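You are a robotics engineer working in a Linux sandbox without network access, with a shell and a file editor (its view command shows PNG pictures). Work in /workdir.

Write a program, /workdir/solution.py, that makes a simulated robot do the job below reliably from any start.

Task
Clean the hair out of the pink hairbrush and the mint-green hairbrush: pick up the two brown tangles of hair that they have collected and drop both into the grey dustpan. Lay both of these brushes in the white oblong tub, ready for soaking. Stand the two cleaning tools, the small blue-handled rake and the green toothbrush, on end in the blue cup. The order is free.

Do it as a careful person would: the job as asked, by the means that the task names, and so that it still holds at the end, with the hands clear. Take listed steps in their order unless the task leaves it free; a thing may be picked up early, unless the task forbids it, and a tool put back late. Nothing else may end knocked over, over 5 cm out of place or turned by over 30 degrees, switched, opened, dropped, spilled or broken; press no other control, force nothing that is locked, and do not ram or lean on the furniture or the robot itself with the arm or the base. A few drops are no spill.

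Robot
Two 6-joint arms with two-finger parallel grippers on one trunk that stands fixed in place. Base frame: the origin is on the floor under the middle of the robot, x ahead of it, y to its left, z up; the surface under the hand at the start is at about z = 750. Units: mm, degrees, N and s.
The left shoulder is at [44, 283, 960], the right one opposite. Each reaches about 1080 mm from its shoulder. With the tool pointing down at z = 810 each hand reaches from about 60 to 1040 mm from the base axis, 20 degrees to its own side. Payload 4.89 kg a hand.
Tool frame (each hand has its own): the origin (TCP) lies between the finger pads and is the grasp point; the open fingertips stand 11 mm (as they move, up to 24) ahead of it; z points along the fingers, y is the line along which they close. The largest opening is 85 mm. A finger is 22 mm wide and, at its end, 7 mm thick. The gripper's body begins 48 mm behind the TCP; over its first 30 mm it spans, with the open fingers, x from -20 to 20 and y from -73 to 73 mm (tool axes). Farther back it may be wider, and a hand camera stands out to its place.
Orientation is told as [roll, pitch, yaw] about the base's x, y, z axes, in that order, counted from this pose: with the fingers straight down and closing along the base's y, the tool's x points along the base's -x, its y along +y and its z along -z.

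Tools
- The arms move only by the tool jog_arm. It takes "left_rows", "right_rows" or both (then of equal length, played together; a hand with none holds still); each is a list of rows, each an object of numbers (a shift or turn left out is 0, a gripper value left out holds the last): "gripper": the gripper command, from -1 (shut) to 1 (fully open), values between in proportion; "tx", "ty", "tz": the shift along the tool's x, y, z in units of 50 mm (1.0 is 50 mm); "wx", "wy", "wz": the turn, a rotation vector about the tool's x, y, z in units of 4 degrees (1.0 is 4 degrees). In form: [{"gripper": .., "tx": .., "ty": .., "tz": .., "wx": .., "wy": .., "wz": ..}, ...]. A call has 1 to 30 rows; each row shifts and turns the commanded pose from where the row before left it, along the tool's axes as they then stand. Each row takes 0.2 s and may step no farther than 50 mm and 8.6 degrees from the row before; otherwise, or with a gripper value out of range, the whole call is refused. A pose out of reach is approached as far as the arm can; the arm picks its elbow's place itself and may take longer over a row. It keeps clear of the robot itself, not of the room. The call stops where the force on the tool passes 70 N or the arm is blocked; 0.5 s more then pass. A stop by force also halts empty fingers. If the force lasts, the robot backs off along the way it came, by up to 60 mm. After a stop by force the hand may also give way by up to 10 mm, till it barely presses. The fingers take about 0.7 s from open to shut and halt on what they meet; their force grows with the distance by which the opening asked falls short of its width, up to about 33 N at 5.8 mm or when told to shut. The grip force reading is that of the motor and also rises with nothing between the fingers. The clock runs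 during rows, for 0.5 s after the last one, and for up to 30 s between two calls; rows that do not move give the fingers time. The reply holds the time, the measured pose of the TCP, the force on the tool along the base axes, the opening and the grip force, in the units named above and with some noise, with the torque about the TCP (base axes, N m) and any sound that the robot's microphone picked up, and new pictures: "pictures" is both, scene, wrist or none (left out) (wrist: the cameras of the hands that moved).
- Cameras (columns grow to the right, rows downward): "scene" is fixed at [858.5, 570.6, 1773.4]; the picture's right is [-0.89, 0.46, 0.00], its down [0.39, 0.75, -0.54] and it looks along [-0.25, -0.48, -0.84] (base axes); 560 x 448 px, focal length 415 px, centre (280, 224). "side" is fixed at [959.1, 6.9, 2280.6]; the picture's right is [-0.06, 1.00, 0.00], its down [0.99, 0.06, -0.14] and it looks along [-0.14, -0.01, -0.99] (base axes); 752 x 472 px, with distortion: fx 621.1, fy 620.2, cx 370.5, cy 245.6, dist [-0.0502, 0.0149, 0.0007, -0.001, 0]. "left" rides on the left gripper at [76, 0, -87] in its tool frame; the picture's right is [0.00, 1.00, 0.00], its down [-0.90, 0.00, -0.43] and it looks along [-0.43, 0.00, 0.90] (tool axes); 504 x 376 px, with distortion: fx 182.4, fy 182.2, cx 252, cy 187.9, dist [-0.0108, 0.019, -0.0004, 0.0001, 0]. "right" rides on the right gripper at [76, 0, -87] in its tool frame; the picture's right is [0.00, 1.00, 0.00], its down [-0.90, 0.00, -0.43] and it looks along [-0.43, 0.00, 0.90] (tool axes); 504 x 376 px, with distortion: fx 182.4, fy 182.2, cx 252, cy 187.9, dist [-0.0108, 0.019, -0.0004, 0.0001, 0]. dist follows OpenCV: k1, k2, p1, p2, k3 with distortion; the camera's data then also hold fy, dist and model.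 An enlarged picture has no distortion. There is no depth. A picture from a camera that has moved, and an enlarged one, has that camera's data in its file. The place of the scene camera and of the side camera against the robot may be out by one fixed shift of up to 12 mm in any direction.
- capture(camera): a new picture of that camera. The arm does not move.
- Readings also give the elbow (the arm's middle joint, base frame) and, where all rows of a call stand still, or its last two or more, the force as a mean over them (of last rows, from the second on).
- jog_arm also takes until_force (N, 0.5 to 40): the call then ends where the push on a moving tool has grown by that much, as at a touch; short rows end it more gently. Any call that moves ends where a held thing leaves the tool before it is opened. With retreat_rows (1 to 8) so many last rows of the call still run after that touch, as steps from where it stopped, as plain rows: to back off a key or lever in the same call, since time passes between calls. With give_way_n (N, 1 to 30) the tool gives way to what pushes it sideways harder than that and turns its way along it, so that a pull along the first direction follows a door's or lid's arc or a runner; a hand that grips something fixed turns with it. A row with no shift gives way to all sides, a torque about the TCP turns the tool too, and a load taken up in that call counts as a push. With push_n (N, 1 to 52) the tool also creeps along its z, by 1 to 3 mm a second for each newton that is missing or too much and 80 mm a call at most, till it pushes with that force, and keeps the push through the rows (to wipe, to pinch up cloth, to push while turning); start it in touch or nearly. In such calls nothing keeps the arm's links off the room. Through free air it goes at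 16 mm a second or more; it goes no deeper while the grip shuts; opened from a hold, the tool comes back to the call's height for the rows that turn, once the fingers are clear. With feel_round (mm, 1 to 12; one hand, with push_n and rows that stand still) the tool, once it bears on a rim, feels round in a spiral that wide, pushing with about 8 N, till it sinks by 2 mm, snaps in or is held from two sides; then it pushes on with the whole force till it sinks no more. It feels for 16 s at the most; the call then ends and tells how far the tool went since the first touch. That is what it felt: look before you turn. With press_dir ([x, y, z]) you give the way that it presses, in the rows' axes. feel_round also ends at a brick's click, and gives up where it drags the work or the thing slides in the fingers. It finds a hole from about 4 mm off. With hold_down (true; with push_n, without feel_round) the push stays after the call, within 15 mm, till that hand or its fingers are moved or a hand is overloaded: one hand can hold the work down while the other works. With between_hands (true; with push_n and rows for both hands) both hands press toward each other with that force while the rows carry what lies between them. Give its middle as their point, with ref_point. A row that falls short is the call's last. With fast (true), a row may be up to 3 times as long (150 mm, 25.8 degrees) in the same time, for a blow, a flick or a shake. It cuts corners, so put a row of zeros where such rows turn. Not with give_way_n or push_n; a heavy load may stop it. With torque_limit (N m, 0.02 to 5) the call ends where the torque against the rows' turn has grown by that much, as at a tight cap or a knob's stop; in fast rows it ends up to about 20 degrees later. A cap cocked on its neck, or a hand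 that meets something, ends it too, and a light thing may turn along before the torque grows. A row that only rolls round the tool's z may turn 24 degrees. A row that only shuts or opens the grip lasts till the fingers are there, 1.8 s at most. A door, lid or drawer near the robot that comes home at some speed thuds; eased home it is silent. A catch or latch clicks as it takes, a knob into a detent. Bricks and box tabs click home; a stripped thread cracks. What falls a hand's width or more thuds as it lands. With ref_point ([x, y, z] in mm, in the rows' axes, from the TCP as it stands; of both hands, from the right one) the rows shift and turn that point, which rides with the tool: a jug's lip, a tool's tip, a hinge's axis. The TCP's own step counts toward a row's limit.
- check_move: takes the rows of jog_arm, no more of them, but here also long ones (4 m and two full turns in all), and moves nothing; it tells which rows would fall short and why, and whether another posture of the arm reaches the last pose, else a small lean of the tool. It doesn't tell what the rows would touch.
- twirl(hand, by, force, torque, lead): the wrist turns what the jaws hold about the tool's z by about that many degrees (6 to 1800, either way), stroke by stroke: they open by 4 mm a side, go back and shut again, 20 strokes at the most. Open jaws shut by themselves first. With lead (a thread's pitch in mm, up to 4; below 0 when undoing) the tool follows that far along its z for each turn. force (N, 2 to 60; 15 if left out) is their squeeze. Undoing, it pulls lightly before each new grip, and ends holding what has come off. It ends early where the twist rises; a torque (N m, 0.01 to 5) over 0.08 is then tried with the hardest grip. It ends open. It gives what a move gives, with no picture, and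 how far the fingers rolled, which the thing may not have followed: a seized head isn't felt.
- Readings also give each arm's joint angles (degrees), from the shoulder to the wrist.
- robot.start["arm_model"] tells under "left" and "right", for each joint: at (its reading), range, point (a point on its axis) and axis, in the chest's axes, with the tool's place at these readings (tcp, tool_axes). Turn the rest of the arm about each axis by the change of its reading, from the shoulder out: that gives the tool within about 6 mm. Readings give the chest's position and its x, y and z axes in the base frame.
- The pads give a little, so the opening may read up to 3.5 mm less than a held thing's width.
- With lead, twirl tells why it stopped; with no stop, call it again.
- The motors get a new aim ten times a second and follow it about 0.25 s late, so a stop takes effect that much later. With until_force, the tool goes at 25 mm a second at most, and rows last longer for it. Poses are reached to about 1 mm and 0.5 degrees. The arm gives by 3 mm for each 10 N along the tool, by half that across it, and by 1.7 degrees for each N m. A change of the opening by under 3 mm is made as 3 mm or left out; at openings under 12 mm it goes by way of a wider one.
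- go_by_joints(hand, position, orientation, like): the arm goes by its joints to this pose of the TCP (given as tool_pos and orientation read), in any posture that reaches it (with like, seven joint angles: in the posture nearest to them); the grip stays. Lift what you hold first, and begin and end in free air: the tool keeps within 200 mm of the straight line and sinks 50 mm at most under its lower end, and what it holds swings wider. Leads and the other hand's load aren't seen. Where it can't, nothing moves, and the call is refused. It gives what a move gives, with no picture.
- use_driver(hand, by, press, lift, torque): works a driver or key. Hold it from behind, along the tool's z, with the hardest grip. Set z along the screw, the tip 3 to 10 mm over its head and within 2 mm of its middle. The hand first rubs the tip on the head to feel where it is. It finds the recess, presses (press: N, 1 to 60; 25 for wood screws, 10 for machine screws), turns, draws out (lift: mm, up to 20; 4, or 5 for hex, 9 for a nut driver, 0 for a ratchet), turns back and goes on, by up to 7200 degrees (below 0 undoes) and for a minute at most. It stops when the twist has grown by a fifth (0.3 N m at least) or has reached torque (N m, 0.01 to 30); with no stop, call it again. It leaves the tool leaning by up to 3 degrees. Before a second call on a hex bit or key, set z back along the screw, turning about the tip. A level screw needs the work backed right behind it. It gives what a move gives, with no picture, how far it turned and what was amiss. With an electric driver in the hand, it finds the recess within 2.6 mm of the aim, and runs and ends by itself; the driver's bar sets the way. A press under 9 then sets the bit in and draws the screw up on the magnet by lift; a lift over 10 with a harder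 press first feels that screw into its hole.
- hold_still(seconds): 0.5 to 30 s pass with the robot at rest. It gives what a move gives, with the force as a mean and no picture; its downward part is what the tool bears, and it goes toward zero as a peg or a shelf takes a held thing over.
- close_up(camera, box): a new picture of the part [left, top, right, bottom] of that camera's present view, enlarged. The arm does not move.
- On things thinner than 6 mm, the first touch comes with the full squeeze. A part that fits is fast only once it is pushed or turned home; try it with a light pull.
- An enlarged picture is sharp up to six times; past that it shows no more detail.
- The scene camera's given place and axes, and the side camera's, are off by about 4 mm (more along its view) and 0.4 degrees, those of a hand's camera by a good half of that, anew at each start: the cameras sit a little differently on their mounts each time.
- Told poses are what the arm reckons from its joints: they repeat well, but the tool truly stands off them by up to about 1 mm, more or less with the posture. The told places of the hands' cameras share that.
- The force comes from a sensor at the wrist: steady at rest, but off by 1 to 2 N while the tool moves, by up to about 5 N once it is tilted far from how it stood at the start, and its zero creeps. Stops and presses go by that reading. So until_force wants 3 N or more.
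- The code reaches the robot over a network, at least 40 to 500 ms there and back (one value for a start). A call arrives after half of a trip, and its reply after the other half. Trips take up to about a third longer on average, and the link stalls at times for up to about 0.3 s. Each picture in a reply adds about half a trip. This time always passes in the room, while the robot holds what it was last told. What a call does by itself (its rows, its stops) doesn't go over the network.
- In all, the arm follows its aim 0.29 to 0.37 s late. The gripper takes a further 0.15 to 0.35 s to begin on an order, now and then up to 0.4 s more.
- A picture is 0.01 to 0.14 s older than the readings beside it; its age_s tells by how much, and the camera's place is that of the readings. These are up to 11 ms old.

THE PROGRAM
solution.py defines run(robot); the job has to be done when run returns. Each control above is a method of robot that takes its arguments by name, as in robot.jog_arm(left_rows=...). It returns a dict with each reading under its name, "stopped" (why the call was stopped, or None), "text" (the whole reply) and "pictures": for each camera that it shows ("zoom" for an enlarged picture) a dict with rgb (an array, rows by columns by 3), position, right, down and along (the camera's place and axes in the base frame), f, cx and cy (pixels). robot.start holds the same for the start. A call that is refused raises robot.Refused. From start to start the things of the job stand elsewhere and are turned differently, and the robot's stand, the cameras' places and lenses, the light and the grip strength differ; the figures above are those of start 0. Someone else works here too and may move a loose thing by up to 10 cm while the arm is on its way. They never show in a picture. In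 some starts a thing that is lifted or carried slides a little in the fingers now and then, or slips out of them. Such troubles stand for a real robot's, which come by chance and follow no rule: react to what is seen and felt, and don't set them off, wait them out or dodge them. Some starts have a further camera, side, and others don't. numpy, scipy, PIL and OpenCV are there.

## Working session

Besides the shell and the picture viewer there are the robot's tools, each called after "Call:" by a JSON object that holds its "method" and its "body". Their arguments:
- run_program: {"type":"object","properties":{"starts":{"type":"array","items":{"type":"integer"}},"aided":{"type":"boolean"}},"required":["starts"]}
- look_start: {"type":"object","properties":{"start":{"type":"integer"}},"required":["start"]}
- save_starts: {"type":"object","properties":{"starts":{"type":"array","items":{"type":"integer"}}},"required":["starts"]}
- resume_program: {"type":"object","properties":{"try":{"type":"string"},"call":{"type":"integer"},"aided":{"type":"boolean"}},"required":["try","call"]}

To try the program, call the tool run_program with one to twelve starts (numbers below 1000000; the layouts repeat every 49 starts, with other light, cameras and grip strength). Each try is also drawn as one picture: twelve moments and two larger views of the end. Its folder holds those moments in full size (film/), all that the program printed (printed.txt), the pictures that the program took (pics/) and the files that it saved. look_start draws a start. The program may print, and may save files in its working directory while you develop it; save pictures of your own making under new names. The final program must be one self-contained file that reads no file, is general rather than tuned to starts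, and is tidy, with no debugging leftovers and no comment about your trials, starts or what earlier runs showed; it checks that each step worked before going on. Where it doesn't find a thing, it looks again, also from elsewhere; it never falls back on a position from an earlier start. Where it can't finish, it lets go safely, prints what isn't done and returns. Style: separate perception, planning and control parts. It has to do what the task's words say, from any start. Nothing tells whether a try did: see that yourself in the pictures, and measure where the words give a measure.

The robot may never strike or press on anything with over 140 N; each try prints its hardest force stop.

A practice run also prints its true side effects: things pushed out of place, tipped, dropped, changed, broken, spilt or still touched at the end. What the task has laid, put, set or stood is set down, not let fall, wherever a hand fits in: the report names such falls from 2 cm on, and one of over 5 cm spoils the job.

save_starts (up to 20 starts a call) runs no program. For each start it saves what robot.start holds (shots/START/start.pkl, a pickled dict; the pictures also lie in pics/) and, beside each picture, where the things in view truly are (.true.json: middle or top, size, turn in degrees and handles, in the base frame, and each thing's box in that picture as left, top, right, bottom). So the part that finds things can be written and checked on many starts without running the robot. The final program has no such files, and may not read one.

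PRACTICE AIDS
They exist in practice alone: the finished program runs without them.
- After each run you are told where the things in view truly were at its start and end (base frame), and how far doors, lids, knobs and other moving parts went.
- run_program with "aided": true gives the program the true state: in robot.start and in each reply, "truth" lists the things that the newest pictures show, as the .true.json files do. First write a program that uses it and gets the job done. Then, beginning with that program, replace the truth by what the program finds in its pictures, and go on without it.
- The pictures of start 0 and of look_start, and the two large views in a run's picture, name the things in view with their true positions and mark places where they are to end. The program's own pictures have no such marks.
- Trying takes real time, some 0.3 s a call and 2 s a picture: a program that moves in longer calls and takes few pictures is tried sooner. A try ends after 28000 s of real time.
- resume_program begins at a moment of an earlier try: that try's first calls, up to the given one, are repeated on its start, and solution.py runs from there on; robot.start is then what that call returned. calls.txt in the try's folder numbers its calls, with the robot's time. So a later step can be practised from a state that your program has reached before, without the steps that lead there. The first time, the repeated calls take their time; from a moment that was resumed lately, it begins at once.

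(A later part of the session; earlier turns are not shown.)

```bash
cd /workdir && cat src/b_perception.py
```

```text
# =============================================================================
# Perception
# =============================================================================

class View:
    """One picture, as per-pixel evidence of colours and edges, with its camera's geometry."""

    def __init__(self, picture, tool=None, opening=None):
        self.position = np.array(picture["position"], float)
        self.axes = np.array([picture["right"], picture["down"], picture["along"]], float)
        self.focal = np.array([picture["f"], picture.get("fy", picture["f"])], float)
        self.centre = np.array([picture["cx"], picture["cy"]], float) - 0.5
        self.distortion = np.array(picture.get("dist", np.zeros(5)), float)
        rgb = np.asarray(picture["rgb"], np.float32)
        self.rays = self._rays(*rgb.shape[:2])
        seen = self._clear_of_fingers(rgb.shape[:2], tool, opening)
        evidence = {**self._colours(rgb, seen > 0), **self._edges(rgb), "seen": seen}
        self.maps = {name: (value * seen).astype(np.float32) for name, value in evidence.items()}

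    def _rays(self, rows, columns):
        pixels = np.dstack(np.meshgrid(np.arange(columns), np.arange(rows)))
        bent = (pixels - self.centre) / self.focal
        radii = np.linspace(1e-6, 2.0, 400)
        scales = self._swell(radii ** 2)
        straight = bent / np.interp(np.linalg.norm(bent, axis=2), radii * scales, scales)[..., None]
        return (straight @ self.axes[:2] + self.axes[2]).astype(np.float32)

    def _swell(self, square):
        k1, k2, _, _, k3 = self.distortion
        return 1 + square * (k1 + square * (k2 + square * k3))

    def _clear_of_fingers(self, shape, tool, opening):
        seen = np.ones(shape, np.float32)
        if tool is not None:
            spheres = gripper_spheres(opening)
            shell = unit(lattice(*[(-1, 0, 1)] * 3))
            for centre, radius in zip(carry(tool, spheres[:, :3]), spheres[:, 3]):
                cv2.fillConvexPoly(seen, self._silhouette(centre + shell * (radius + 2.5)), 0)
        return seen

    @staticmethod
    def _colours(rgb, seen):
        """Soft colour classes from red and blue against green, with the colour cast taken out."""
        smooth = cv2.GaussianBlur(rgb, (0, 0), 1.0)
        lit = smooth[seen & (smooth[..., 1] >= np.percentile(smooth[..., 1][seen], 35))] + 1
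        level = np.log(smooth / np.median(lit / lit[:, 1:2], axis=0) + 4)
        red, blue = level[..., 0] - level[..., 1], level[..., 2] - level[..., 1]
        brightness = smooth[..., 1] / np.median(lit[:, 1])
        pale = ramp(brightness, 0.25, 0.45)
        return {
            "pink": ramp(red, 0.05, 0.12) * ramp(blue, 0.08, 0.03) * ramp(blue, -0.20, -0.12) * pale,
            "mint": ramp(red, -0.025, -0.06) * ramp(red, -0.22, -0.15) * ramp(np.abs(blue), 0.11, 0.06) * pale,
            "green": ramp(np.maximum(red, blue), -0.08, -0.28),
            "steel": ramp(red, -0.10, -0.32) * ramp(blue, 0.02, 0.08) * ramp(red + blue, 0.0, -0.06),
            "navy": ramp(blue, 0.12, 0.35) * ramp(red, 0.08, 0.02) * ramp(red + blue, -0.06, 0.02),
            "brown": (ramp(red - blue, 0.14, 0.30) * ramp(blue + 0.55 * red, 0.0, -0.05)
                      * ramp(blue + 2.5 * red, -0.05, 0.03)),
            "white": ramp(np.maximum(np.abs(red), np.abs(blue)), 0.18, 0.12) * ramp(brightness, 0.2, 0.3),
            "light": ramp(level[..., 1] - cv2.blur(level[..., 1], (81, 81)), -0.3, 0.1),
        }

    def _edges(self, rgb):
        """Edge strength times the cosine and sine of twice the edge normal's heading."""
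        grey = np.log(cv2.GaussianBlur(rgb.mean(axis=2), (0, 0), 0.7) + 25)
        down, right = np.gradient(grey)
        strength = right ** 2 + down ** 2
        strength /= strength + 0.022 ** 2
        plane = np.cross(self.rays, right[..., None] * self.axes[1] - down[..., None] * self.axes[0])
        heading = 2 * np.arctan2(plane[..., 1], plane[..., 0])
        maps = {"cos": strength * np.cos(heading), "sin": strength * np.sin(heading), "rough": strength}
        return {name: cv2.GaussianBlur(value, (0, 0), 1.0) for name, value in maps.items()}

    def without(self, name, pose):
        """This view less the part that a rod at this pose hides."""
        clear = np.ones(self.rays.shape[:2], np.float32)
        for x0, x1, y0, y1, top in BOXES[name]:
            corners = carry(pose, lattice((x0 - 3, x1 + 3), (y0 - 2, y1 + 2), (0, top)))
            cv2.fillConvexPoly(clear, self._silhouette(corners), 0)
        view = copy.copy(self)
        view.maps = {evidence: value * clear for evidence, value in self.maps.items()}
        return view

    def _silhouette(self, points):
        return cv2.convexHull(self.project(points).clip(-5000, 5000).astype(np.int32))

    def project(self, points):
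        local = (points - self.position) @ self.axes.T
        straight = (local[..., :2] / np.maximum(local[..., 2:], 1.0)).clip(-3, 3)
        bent = straight * self._swell(np.sum(straight ** 2, axis=-1, keepdims=True))
        return (bent * self.focal + self.centre).astype(np.float32)

    def sample(self, name, pixels):
        return cv2.remap(self.maps[name], pixels, None, cv2.INTER_LINEAR)

    def miss(self, rays, point):
        """By how much rays from the camera pass a point."""
        return np.linalg.norm(np.cross(unit(rays), point - self.position), axis=-1)

    def on_level(self, rays, z):
        """Where rays from the camera meet the level plane at this height."""
        return self.position + rays * (z - self.position[2]) / np.minimum(rays[..., 2:], -1e-3)


Cue = namedtuple("Cue", "evidence points weight tangents", defaults=[None])
Fit = namedtuple("Fit", "pose score")


def trace(corners, spacing):
    """Evenly spaced points along a line of (x, y, z) corners, with its direction at each."""
    corners = np.array(corners, float)
    length = np.r_[0, np.cumsum(np.linalg.norm(np.diff(corners, axis=0), axis=1))]
    stations = np.linspace(0, length[-1], max(2, int(length[-1] / spacing)) + 1)
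    ends = np.column_stack([np.interp(stations, length, column) for column in corners.T])
    return (ends[1:] + ends[:-1]) / 2, unit(np.diff(ends, axis=0))


def outline(profile, z):
    """The closed outline of a part that is given as (x, half width) pairs."""
    side = [(x, half, z) for x, half in profile]
    return side + [(x, -half, z) for x, half in reversed(profile)] + side[:1]


def ring(radius, z):
    angles = np.linspace(2 * np.pi, 0, 25)
    return np.column_stack([radius * np.cos(angles), radius * np.sin(angles), np.full(25, z)])


def edge(corners, weight, spacing=8):
    points, tangents = trace(corners, spacing)
    return [Cue("edge", points, weight, tangents)]


def edge_pair(corners, weight, spacing=8):
    return edge(corners, weight, spacing) + edge(np.multiply(corners, (1, -1, 1)), weight, spacing)


def patch(colour, corners, weight, spacing=6):
    """The colour is to be found just inside the outline, and not outside it."""
    points, tangents = trace(corners, spacing)
    outward = np.resize([1.5, 4.0], len(points))[:, None] * np.cross(UP, tangents)
    return [Cue(colour, points - outward, weight), Cue(colour, points + outward, -weight)]


def boundary(evidence, x, z, side, across=(-1, 1)):
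    """Along a rod's top, the evidence is found on this side (1 or -1) of x, and not on the other."""
    depths = np.array([0.5, 1.5, 3, 5, 7])
    return [Cue(evidence, lattice(x + sign * side * depths, across, [z]), 0.3 * sign) for sign in (1, -1)]


def brush_cues(colour):
    handle = outline([(-112, 5), (-108, 12), (-100, 16), (-85, 17.5), (-68, 17), (-50, 15), (-30, 12)], 7)
    neck = [(-30, 12, 7), (-10, 10.5, 7), (1, 10.5, 7), (8, 12, 7), (21, 17, 7)]
    head = range(48, 105, 8)
    return (patch(colour, handle, 0.4, 7) + edge(handle, 0.25, 10) + edge_pair(neck, 0.05)
            + [Cue(colour, lattice((-36, -33, 3, 6, 14), (-4, 4), [12]), 0.25),
               Cue(colour, lattice((-29, -26, -15, -4, -1), (-4, 4), [12]), -0.25),
               Cue(colour, lattice(head, (-10, 0, 10), [13]), 0.15),
               Cue(colour, np.vstack([lattice(head, (-29, 29), [13]), lattice([118], range(-9, 10, 3), [9])]), -0.15),
               Cue("rough", lattice(range(35, 110, 18), (-14, 14), [18]), 0.1)])


def toothbrush_cues():
    handle = outline([(0, 5.5), (20, 7), (45, 7.5), (71, 7)], 6)
    neck = [(0, 5.5, 4), (-52, 3.3, 3), (-64, 6.5, 3), (-92, 6.5, 3)]
    butt = [(70, 7, 5), (90, 6, 4), (95, 0, 4), (90, -6, 4), (70, -7, 5)]
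    return patch("green", handle, 0.7, 3) + edge_pair(neck, 0.15) + edge(butt, 0.1)


def rake_cues():
    tines = [edge([(22, 7 * side, 8), (52, 15 * side, 9)], 0.04) for side in (-1, -0.5, 0, 0.5, 1)]
    return sum(tines, patch("steel", outline([(-61, 9), (19, 9)], 7), 1.0, 3))


def tub_cues():
    rim = [(-133, 54), (-131, 63), (-122, 72), (-113, 74), (113, 74), (122, 72), (131, 63), (133, 54)]
    return edge(outline(rim, TUB_HEIGHT), 1.4, 10)


def dustpan_cues():
    wall = [(-38, 120, 52), (40, 120, 42), (165, 120, 6)]
    grip = [(-160, 11, 54), (-45, 10, 48)]
    return (edge([(128, -118, 3), (128, 118, 3)], 0.3, 14) + edge([(172, -118, 0), (172, 118, 0)], 0.2, 14)
            + edge([(-40, -118, 52), (-40, 118, 52)], 0.25, 14)
            + edge_pair(wall, 0.12, 14) + edge_pair(grip, 0.12, 14)
            + [Cue("edge", lattice([-32], range(-100, 101, 20), [50]), 0.2, np.tile([0.0, 1.0, 0.0], (11, 1))),
               Cue("light", lattice([115], range(-90, 91, 30), [3]), 0.2),
               Cue("light", lattice([150], range(-90, 91, 30), [3]), -0.2)])


def cup_cues():
    return (edge(ring(36, CUP_HEIGHT), 0.2)
            + [Cue("navy", ring(radius, z)[1:], weight)
               for radius, z, weight in ((35.5, CUP_HEIGHT, 0.35), (32, CUP_HEIGHT, 0.2), (31, 50, 0.15), (26.5, 2, 0.3))])


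MODELS = {PINK: brush_cues("pink"), MINT: brush_cues("mint"), TOOTHBRUSH: toothbrush_cues(), RAKE: rake_cues(),
          TUB: tub_cues(), DUSTPAN: dustpan_cues(), CUP: cup_cues()}
END_CUES = {PINK: boundary("pink", -111.5, 10, 1) + boundary("pink", -27.5, 11, -1) + boundary("pink", 3, 11, 1),
            MINT: boundary("mint", -111.5, 10, 1) + boundary("mint", -27.5, 11, -1) + boundary("mint", 3, 11, 1),
            TOOTHBRUSH: boundary("green", -0.5, 8, 1) + boundary("green", 69.5, 8, -1),
            RAKE: (boundary("steel", -59.5, 12, 1) + edge([(-61, -6, 9), (-61, 6, 9)], 0.25, 2)
                   + boundary("steel", 16.5, 12, -1) + 2 * boundary("rough", 54.5, 9, -1, range(-14, 15, 4)))}
HEADINGS = {TUB: np.arange(0, 180, 3), DUSTPAN: np.arange(0, 360, 3), CUP: [0]}
WORK_AREA = (np.array([150.0, -600.0]), np.array([1250.0, 620.0]))


def match(views, cues, poses, least_seen=0.7):
    """How well the cues fit the pictures at each of the poses; about 1 for a clear fit."""
    found, seen = np.zeros(len(poses)), np.zeros(len(poses))
    for cue in cues:
        points = carry(poses, cue.points)
        value = looks = 0
        for view in views:
            pixels = view.project(points)
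            looks = looks + view.sample("seen", pixels)
            if cue.evidence == "edge":
                normals = np.cross(points - view.position, cue.tangents @ np.swapaxes(poses[:, :3, :3], 1, 2))
                heading = 2 * np.arctan2(normals[..., 1], normals[..., 0])
                value = value + np.cos(heading) * view.sample("cos", pixels) + np.sin(heading) * view.sample("sin", pixels)
            else:
                value = value + view.sample(cue.evidence, pixels)
        found += cue.weight * np.mean(value / np.maximum(looks, 1), axis=1)
        seen += abs(cue.weight) * np.mean(np.minimum(looks, 1), axis=1)
    return found / np.maximum(seen / sum(abs(cue.weight) for cue in cues), least_seen)


def mosaic(views, name, low, high, z, step):
    """One kind of evidence on a level grid, averaged over the views; indexed by x, then y."""
    xs, ys = np.meshgrid(np.arange(low[0], high[0], step), np.arange(low[1], high[1], step), indexing="ij")
    points = np.dstack([xs, ys, np.full(xs.shape, z)])
    value = looks = 0
    for view in views:
        pixels = view.project(points)
        value, looks = value + view.sample(name, pixels), looks + view.sample("seen", pixels)
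    return value / np.maximum(looks, 1)


def sweep(views, name, low, high, rests, count=4, step=4.0, border=55):
    """The most promising poses of a thing, resting in one of the given ways, in a rectangle of the table."""
    layers = {}

    def layer(evidence, z):
        key = evidence, 8 * round(z / 8)
        if key not in layers:
            grid = mosaic(views, evidence, low - border * step, high + border * step, TABLE + key[1], step)
            layers[key] = cv2.GaussianBlur(grid, (0, 0), 0.7)
        return layers[key]

    size = np.array(layer("seen", 0).shape) - 2 * border
    peaks = []
    for yaw, rest in itertools.product(HEADINGS.get(name, range(0, 360, 5)), rests):
        total = np.zeros(size, np.float32)
        for cue in MODELS[name]:
            points = carry(turn("z", yaw) @ rest, cue.points)
            weights = {cue.evidence: np.ones(len(points))}
            if cue.evidence == "edge":
                heading = 2 * (np.arctan2(cue.tangents[:, 1], cue.tangents[:, 0]) + np.radians(yaw + 90))
                weights = {"cos": np.cos(heading), "sin": np.sin(heading)}
            cells = np.round(points[:, :2] / step).astype(int) + border
            for evidence, shares in weights.items():
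                for (i, j), z, share in zip(cells, points[:, 2], shares * cue.weight / len(points)):
                    cv2.scaleAdd(layer(evidence, z)[i:i + size[0], j:j + size[1]], share, total, total)
        cell = np.unravel_index(np.argmax(total), total.shape)
        peaks.append((total[cell], flat(*(low + step * np.array(cell)), yaw) @ rest))
    chosen = []
    for _, pose in sorted(peaks, key=lambda peak: -peak[0]):
        if all(gap(pose, other) > 25 or twist(pose, other) > 25 for other in chosen):
            chosen.append(pose)
    return chosen[:count]


def climb(score, steps, rounds=10):
    """The small change, with its score, that a pattern search from zero finds best."""
    pattern = lattice(*[(0, -1, 1, -2, 2) if len(steps) <= 3 else (0, -2, 2)] * len(steps)) * steps
    best = np.zeros(len(steps))
    for _ in range(rounds):
        scores = score(best + pattern)
        best = best + pattern[np.argmax(scores)]
        pattern = pattern * 0.8
    return best, scores.max()


def nudged(pose, x, y, yaw, rise=0.0, pitch=0.0):
    """A pose shifted along the base's axes, turned about the vertical and tipped lengthwise."""
    origin = pose[:3, 3]
    return flat(origin[0] + x, origin[1] + y, yaw, origin[2] + rise) @ shift(-origin) @ pose @ turn("y", pitch)


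def settle(views, name, pose, least_seen, steps=(1.5, 1.5, 1.2)):
    """The pose near this one that fits best, and its score."""
    change, score = climb(lambda changes: match(views, MODELS[name], nudged(pose, *changes.T), least_seen), steps)
    return Fit(nudged(pose, *change), score)


def best_of(fits):
    return max(fits, key=lambda fit: fit.score)


def locate(views, name, near=None, radius=140.0):
    """The best fit of a thing that rests level, anywhere or near the pose that it is thought to have."""
    if near is None:
        return best_of(settle(views, name, pose, 0.7) for pose in sweep(views, name, *WORK_AREA, [np.eye(4)]))
    poses = sweep(views, name, near[:2, 3] - radius, near[:2, 3] + radius, [np.eye(4)], count=7)
    unmoved, *others = (settle(views, name, pose, 0.45) for pose in [near] + poses)
    return best_of(others) if best_of(others).score > unmoved.score + 0.08 else unmoved


def locate_propped(views, name, point, radius=200.0):
    """The best fit, in views from several sides, of a rod that may lean on or lie across another thing."""
    pitches = np.arange(-64, 65, 8)
    rests = list(moved(turn("y", pitches), ROD[name].half_length * np.abs(np.sin(np.radians(pitches)))[:, None] * UP))
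    rests += [shift(0, 0, height) @ turn("y", pitch) for height in (20, 38, 56, 74, 98) for pitch in (-8, 0, 8)]
    poses = sweep(views, name, point[:2] - radius, point[:2] + radius, rests, count=6)
    fit = best_of(settle(views, name, pose, 0.7, (2, 2, 1.5, 3, 2)) for pose in poses)
    return settle(views, name, fit.pose, 0.7, (1, 1, 1, 2, 1.5))


def locate_counter(views):
    """The best fit of the counter's frame: first of its long edges, then of its right ends."""
    across = range(-300, 501, 40)
    cues = [Cue("light", lattice([15, 25], across, [0]), 0.5), Cue("light", lattice([-25, -35], across, [0]), -0.5)]
    for x, weight in ((0, 0.4), (COUNTER_BACK, 0.3), (COUNTER_FRONT, 0.2)):
        cues += edge([(x, -300, 0), (x, 500, 0)], weight, 25)
    poses = flat(*lattice(range(350, 950, 2), [0], range(-10, 11)).T)
    scores = match(views, cues, poses)
    ends = (edge([(COUNTER_FRONT, 0, 0), (0, 0, 0)], 1, 15)
            + edge([(20, COUNTER_RIGHT, 0), (COUNTER_BACK - 30, COUNTER_RIGHT, 0)], 1, 15)
            + [Cue("light", lattice(range(40, 300, 30), [COUNTER_RIGHT + 12 * side], [0]), side) for side in (1, -1)])
    poses = poses[np.argmax(scores)] @ flat(0, np.arange(-600, -100, 2), z=0)
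    return Fit(poses[np.argmax(match(views, ends, poses))], scores.max())


def camera_error(picture, tool):
    """By how much, in tool axes, a hand's camera misplaces things, judged by its own open finger pads."""
    cues = (edge_pair([(11, 43, 5.5), (11, 43, -27), (11, 49, -27), (11, 49, 5.5)], 0.25, 3)
            + edge_pair([(11, 49, 7.5), (11, 43, 7.5)], 0.08, 2)
            + edge_pair([(11, 43, 8.5), (-11, 43, 8.5), (-11, 43, -27)], 0.17, 3))
    view = View(picture)

    def score(errors):
        return match([view], cues, tool @ flat(*errors.T[:2], z=errors[:, 2]))

    coarse = lattice(*[np.arange(-7.5, 8, 1.5)] * 3)
    start = coarse[np.argmax(score(coarse))]
    change, best = climb(lambda changes: score(start + changes), (0.4, 0.4, 0.4))
    return start + change if best > 0.5 else np.zeros(3)


def slid_pose(view, name, tool, held):
    """The pose in the tool frame of a rod that has plainly slid or swung from where it was held, else None."""
    pivot = shift(0, 0, fingertip(20) - ROD[name].height)

    def slid(along, swing, aside, skew):
        return pivot @ turn("y", swing) @ turn("z", skew) @ inverse(pivot) @ held @ flat(along, aside, z=0)

    def score(along, swing, aside, skew):
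        doubt = 0.02 * abs(along) + 0.005 * abs(swing) + 0.01 * (abs(aside) + abs(skew))
        poses = tool @ slid(along, swing, aside, skew)
        return match([view], MODELS[name] + END_CUES[name], poses, least_seen=1.0) - doubt

    sideways, _ = climb(lambda changes: score(0, 0, *changes.T), (0.4, 0.4))
    _, unmoved = climb(lambda changes: score(*changes.T, *sideways), (0.12, 0.16))
    coarse = lattice(range(-40, 41), range(-60, 61, 2))
    start = coarse[np.argmax(score(*coarse.T, *sideways))]
    change, best = climb(lambda changes: score(*(start + changes).T, *sideways), (0.4, 0.7))
    return slid(*(start + change), *sideways) if best > max(unmoved + 0.06, 0.9) else None


def hair_rays(view):
    """The mean ray of each brown patch in a picture that has a tangle's size."""
    brown = view.maps["brown"]
    depth = (view.position[2] - TABLE - 20) / np.maximum(-view.rays[..., 2], 1e-3)
    area = brown * depth ** 2 / np.prod(view.focal) / np.linalg.norm(view.rays, axis=2)
    spread = 3.0 * view.focal[0] / (view.position[2] - TABLE)
    density = cv2.GaussianBlur(brown, (0, 0), spread)
    count, labels = cv2.connectedComponents((density > 0.25).astype(np.uint8))
    patches = (labels == label for label in range(1, count))
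    return [np.average(view.rays[inside], axis=0, weights=area[inside])
            for inside in patches if 90 < area[inside].sum() < 2600 and density[inside].max() > 0.7]


def hair_at(view, point, radius):
    """Whether hair is seen that near to a point."""
    return view.maps["brown"][view.miss(view.rays, point) < radius].sum() > 4


def standing_pose(views, name, cup):
    """The pose of a tool that leans in the cup, by where it shows in the cup's mouth; None where it doesn't."""
    rim, rod = spot(cup, 0, 0, CUP_HEIGHT), ROD[name]
    poses = (cup @ turn("z", np.arange(0, 360, 10)) @ shift(-17, 0, CUP_FLOOR) @ turn("y", 116)
             @ shift(-rod.half_length, 0, -rod.height))
    colours, least_area, stretch = {RAKE: (["steel"], 100, range(-60, 19, 4)),
                                    TOOTHBRUSH: (["green", "white"], 40, range(-94, 70, 4))}[name]
    handle = carry(poses, lattice(stretch, [0], [rod.height]))

    def in_mouth(view, rays):
        return np.linalg.norm(view.on_level(rays, rim[2]) - rim, axis=-1) < (36 if name == RAKE else 29)

    agreement = []
    for view in views:
        colour = sum(view.maps[each] for each in colours) * in_mouth(view, view.rays)
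        colour[colour < 0.5] = 0
        if colour.sum() * ((rim - view.position) @ view.axes[2]) ** 2 / np.prod(view.focal) > least_area:
            rays = handle - view.position
            expected = unit(np.sum(rays * in_mouth(view, rays)[..., None], axis=1))
            agreement.append(expected @ unit(np.tensordot(colour, view.rays, 2)))
    return poses[np.argmax(sum(agreement))] if agreement else None


Tangle = namedtuple("Tangle", "point support")
Perch = namedtuple("Perch", "height back front half_width")
PERCHES = {MINT: Perch(44, 5, 120, 32), PINK: Perch(30, 15, 120, 26),
           TUB: Perch(10, -125, 125, 65), DUSTPAN: Perch(10, -40, 172, 120)}


class Scene:
    """Where everything is believed to be."""

    LEAST_SCORE = {PINK: 0.45, MINT: 0.45, RAKE: 0.45, TOOTHBRUSH: 0.5, TUB: 0.6, DUSTPAN: 0.62, CUP: 0.7}

    def __init__(self):
        self.counter = None
        self.poses = {}
        self.standing = {}
        self.tangles = []

    def survey(self, views):
        """Find everything anew in pictures that cover the counter."""
        counter, score = locate_counter(views)
        if score > 0.4 or self.counter is None:
            self.counter = counter
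        self.poses, self.tangles = {}, []
        for name in VESSELS + RODS:
            self.find(views, name)
        self.find_tangles(views)

    def find(self, views, name, near=None):
        """Update one thing from pictures; tell whether it was seen."""
        pose, score = locate(views, name, near)
        as_expected = near is not None and gap(pose, near) < 12
        return self._accept(views, name, Fit(pose, score + 0.12 * as_expected))

    def find_anyhow(self, views, name, point):
        """Update one thing, however it lies, from views of a place from several sides."""
        fit = locate(views, name, flat(*point[:2]), radius=200)
        if name in RODS:
            propped = locate_propped(views, name, point)
            raised = carry(propped.pose, rod_ends(name))[:, 2].max() > TABLE + 10
            if raised and propped.score > fit.score + 0.05:
                fit = propped
        return self._accept(views, name, fit)

    def _accept(self, views, name, fit):
        if fit.score < self.LEAST_SCORE[name] or name in TOOLS and self._is_in_cup(views, name, fit.pose):
            return False
        self.place(name, fit.pose)
        return True

    def place(self, name, pose):
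        """Believe a thing to have this pose; the tangles on it go along."""
        motion = pose @ inverse(self.poses.get(name, pose))
        self.tangles = [Tangle(spot(motion, point) if support == name else point, support)
                        for point, support in self.tangles]
        self.poses[name] = pose
        self.standing.pop(name, None)

    def _is_in_cup(self, views, name, pose):
        """Whether a tool that seems to have this pose ends in the cup, or is only seen by way of its mouth."""
        if CUP not in self.poses:
            return False
        rim = spot(self.poses[CUP], 0, 0, CUP_HEIGHT)
        ends = carry(pose, rod_ends(name))
        if np.any((np.linalg.norm(ends[:, :2] - rim[:2], axis=1) < 27) & (ends[:, 2] < rim[2] - 20)):
            return True
        view = max(views, key=lambda each: match([each], MODELS[name], pose[None])[0])
        handle = spot(pose, MODELS[name][0].points.mean(axis=0))
        return handle[2] < TABLE + 20 and view.miss(handle - view.position, rim) < 40

    def find_standing(self, views):
        """Update which tools stand in the cup, from views into it."""
        poses = {name: standing_pose(views, name, self.poses[CUP]) for name in TOOLS if name not in self.poses}
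        self.standing = {name: pose for name, pose in poses.items() if pose is not None}

    def is_seen(self, view, name, pose, strictness):
        """Whether a thing fits this pose in a view that may show only a part of it."""
        return match([view], MODELS[name], pose[None], least_seen=0.3)[0] > strictness * self.LEAST_SCORE[name]

    def is_unmoved(self, view, name):
        pose, _ = locate([view], name, self.poses[name])
        return gap(pose, self.poses[name]) < (8 if name in RODS else 12) and self.is_seen(view, name, pose, 0.8)

    def find_tangles(self, views, near=None, radius=160.0):
        """Update the tangles, all of them or those round a point; return the ones seen."""
        def in_range(tangle):
            return near is None or np.linalg.norm(tangle.point[:2] - near[:2]) < radius

        found = [tangle for tangle in self._tangles_in(views) if in_range(tangle)]
        others = [tangle for tangle in self.tangles if not in_range(tangle)]
        self.tangles = sorted(others + found, key=lambda each: (each.support is None, abs(each.point[1])))[:TANGLES]
        return found

    def follow_tangle(self, view, tangle):
        """Replace a loose tangle by the one that is seen nearest to it, and return that; or None."""
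        def distance(other):
            return np.linalg.norm(other.point - tangle.point)

        seen = [each for each in self._tangles_in([view]) if not self.within(DUSTPAN, [each.point])]
        nearest = min((each for each in seen if distance(each) < 160), key=distance, default=None)
        if nearest:
            self.tangles = [nearest if each is tangle else each for each in self.tangles]
        return nearest

    def _tangles_in(self, views):
        sightings = [(view, unit(ray)) for view in views for ray in hair_rays(view)]
        found = []
        for view, ray in sorted(sightings, key=lambda sighting: sighting[1][2]):
            tangle = self._tangle_on(view, ray, [sighting for sighting in sightings if sighting[0] is not view])
            if self.on_counter(tangle.point, -20) and all(view.miss(ray, other.point) > 35 for other in found):
                found.append(tangle)
        return found

    def _tangle_on(self, view, ray, other_sightings):
        """The tangle seen along a ray: where other sightings or beliefs put it, else on the highest thing met."""
        def doubt(tangle):
            misses = [other.miss(other_ray, tangle.point) for other, other_ray in other_sightings]
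            return min([12] + (misses or [np.linalg.norm(known.point - tangle.point) for known in self.tangles]))

        def is_over(name, point):
            x, y, _ = spot(inverse(self.poses[name]), point)
            return PERCHES[name].back < x < PERCHES[name].front and abs(y) < PERCHES[name].half_width

        known = [name for name in PERCHES if name in self.poses]
        candidates = [Tangle(view.on_level(ray, self.poses[name][2, 3] + PERCHES[name].height), name) for name in known]
        candidates = [tangle for tangle in candidates if is_over(tangle.support, tangle.point)]
        on_table = view.on_level(ray, TABLE + 6)
        if not candidates or not any(is_over(name, on_table) for name in known):
            candidates.append(Tangle(on_table, None))
        return min(candidates, key=doubt)

    def on_counter(self, points, margin):
        x, y, _ = np.moveaxis((points - self.counter[:3, 3]) @ self.counter[:3, :3], -1, 0)
        from_right = np.maximum(y, np.minimum(x, y - COUNTER_RIGHT))
        return np.min([x - COUNTER_FRONT, COUNTER_BACK - x, from_right, COUNTER_LEFT - y], axis=0) > margin

    def within(self, vessel, points):
        """Whether all the points lie over the floor of the tub or of the dustpan."""
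        if vessel not in self.poses:
            return False
        middle, half = {TUB: ((0, 0), (132, 73)), DUSTPAN: ((42, 0), (84, 122))}[vessel]
        return bool(np.all(np.abs(carry(inverse(self.poses[vessel]), points)[:, :2] - middle) < half))

    def loose_tangles(self):
        return [tangle for tangle in self.tangles if not self.within(DUSTPAN, [tangle.point])]

    def hair_on(self, name):
        return next((tangle for tangle in self.tangles if tangle.support == name), None)

    def is_home(self, name):
        if name in TOOLS:
            return name in self.standing
        return name in self.poses and self.within(TUB, carry(self.poses[name], [(-108, 0, 0), (108, 0, 0)]))
```

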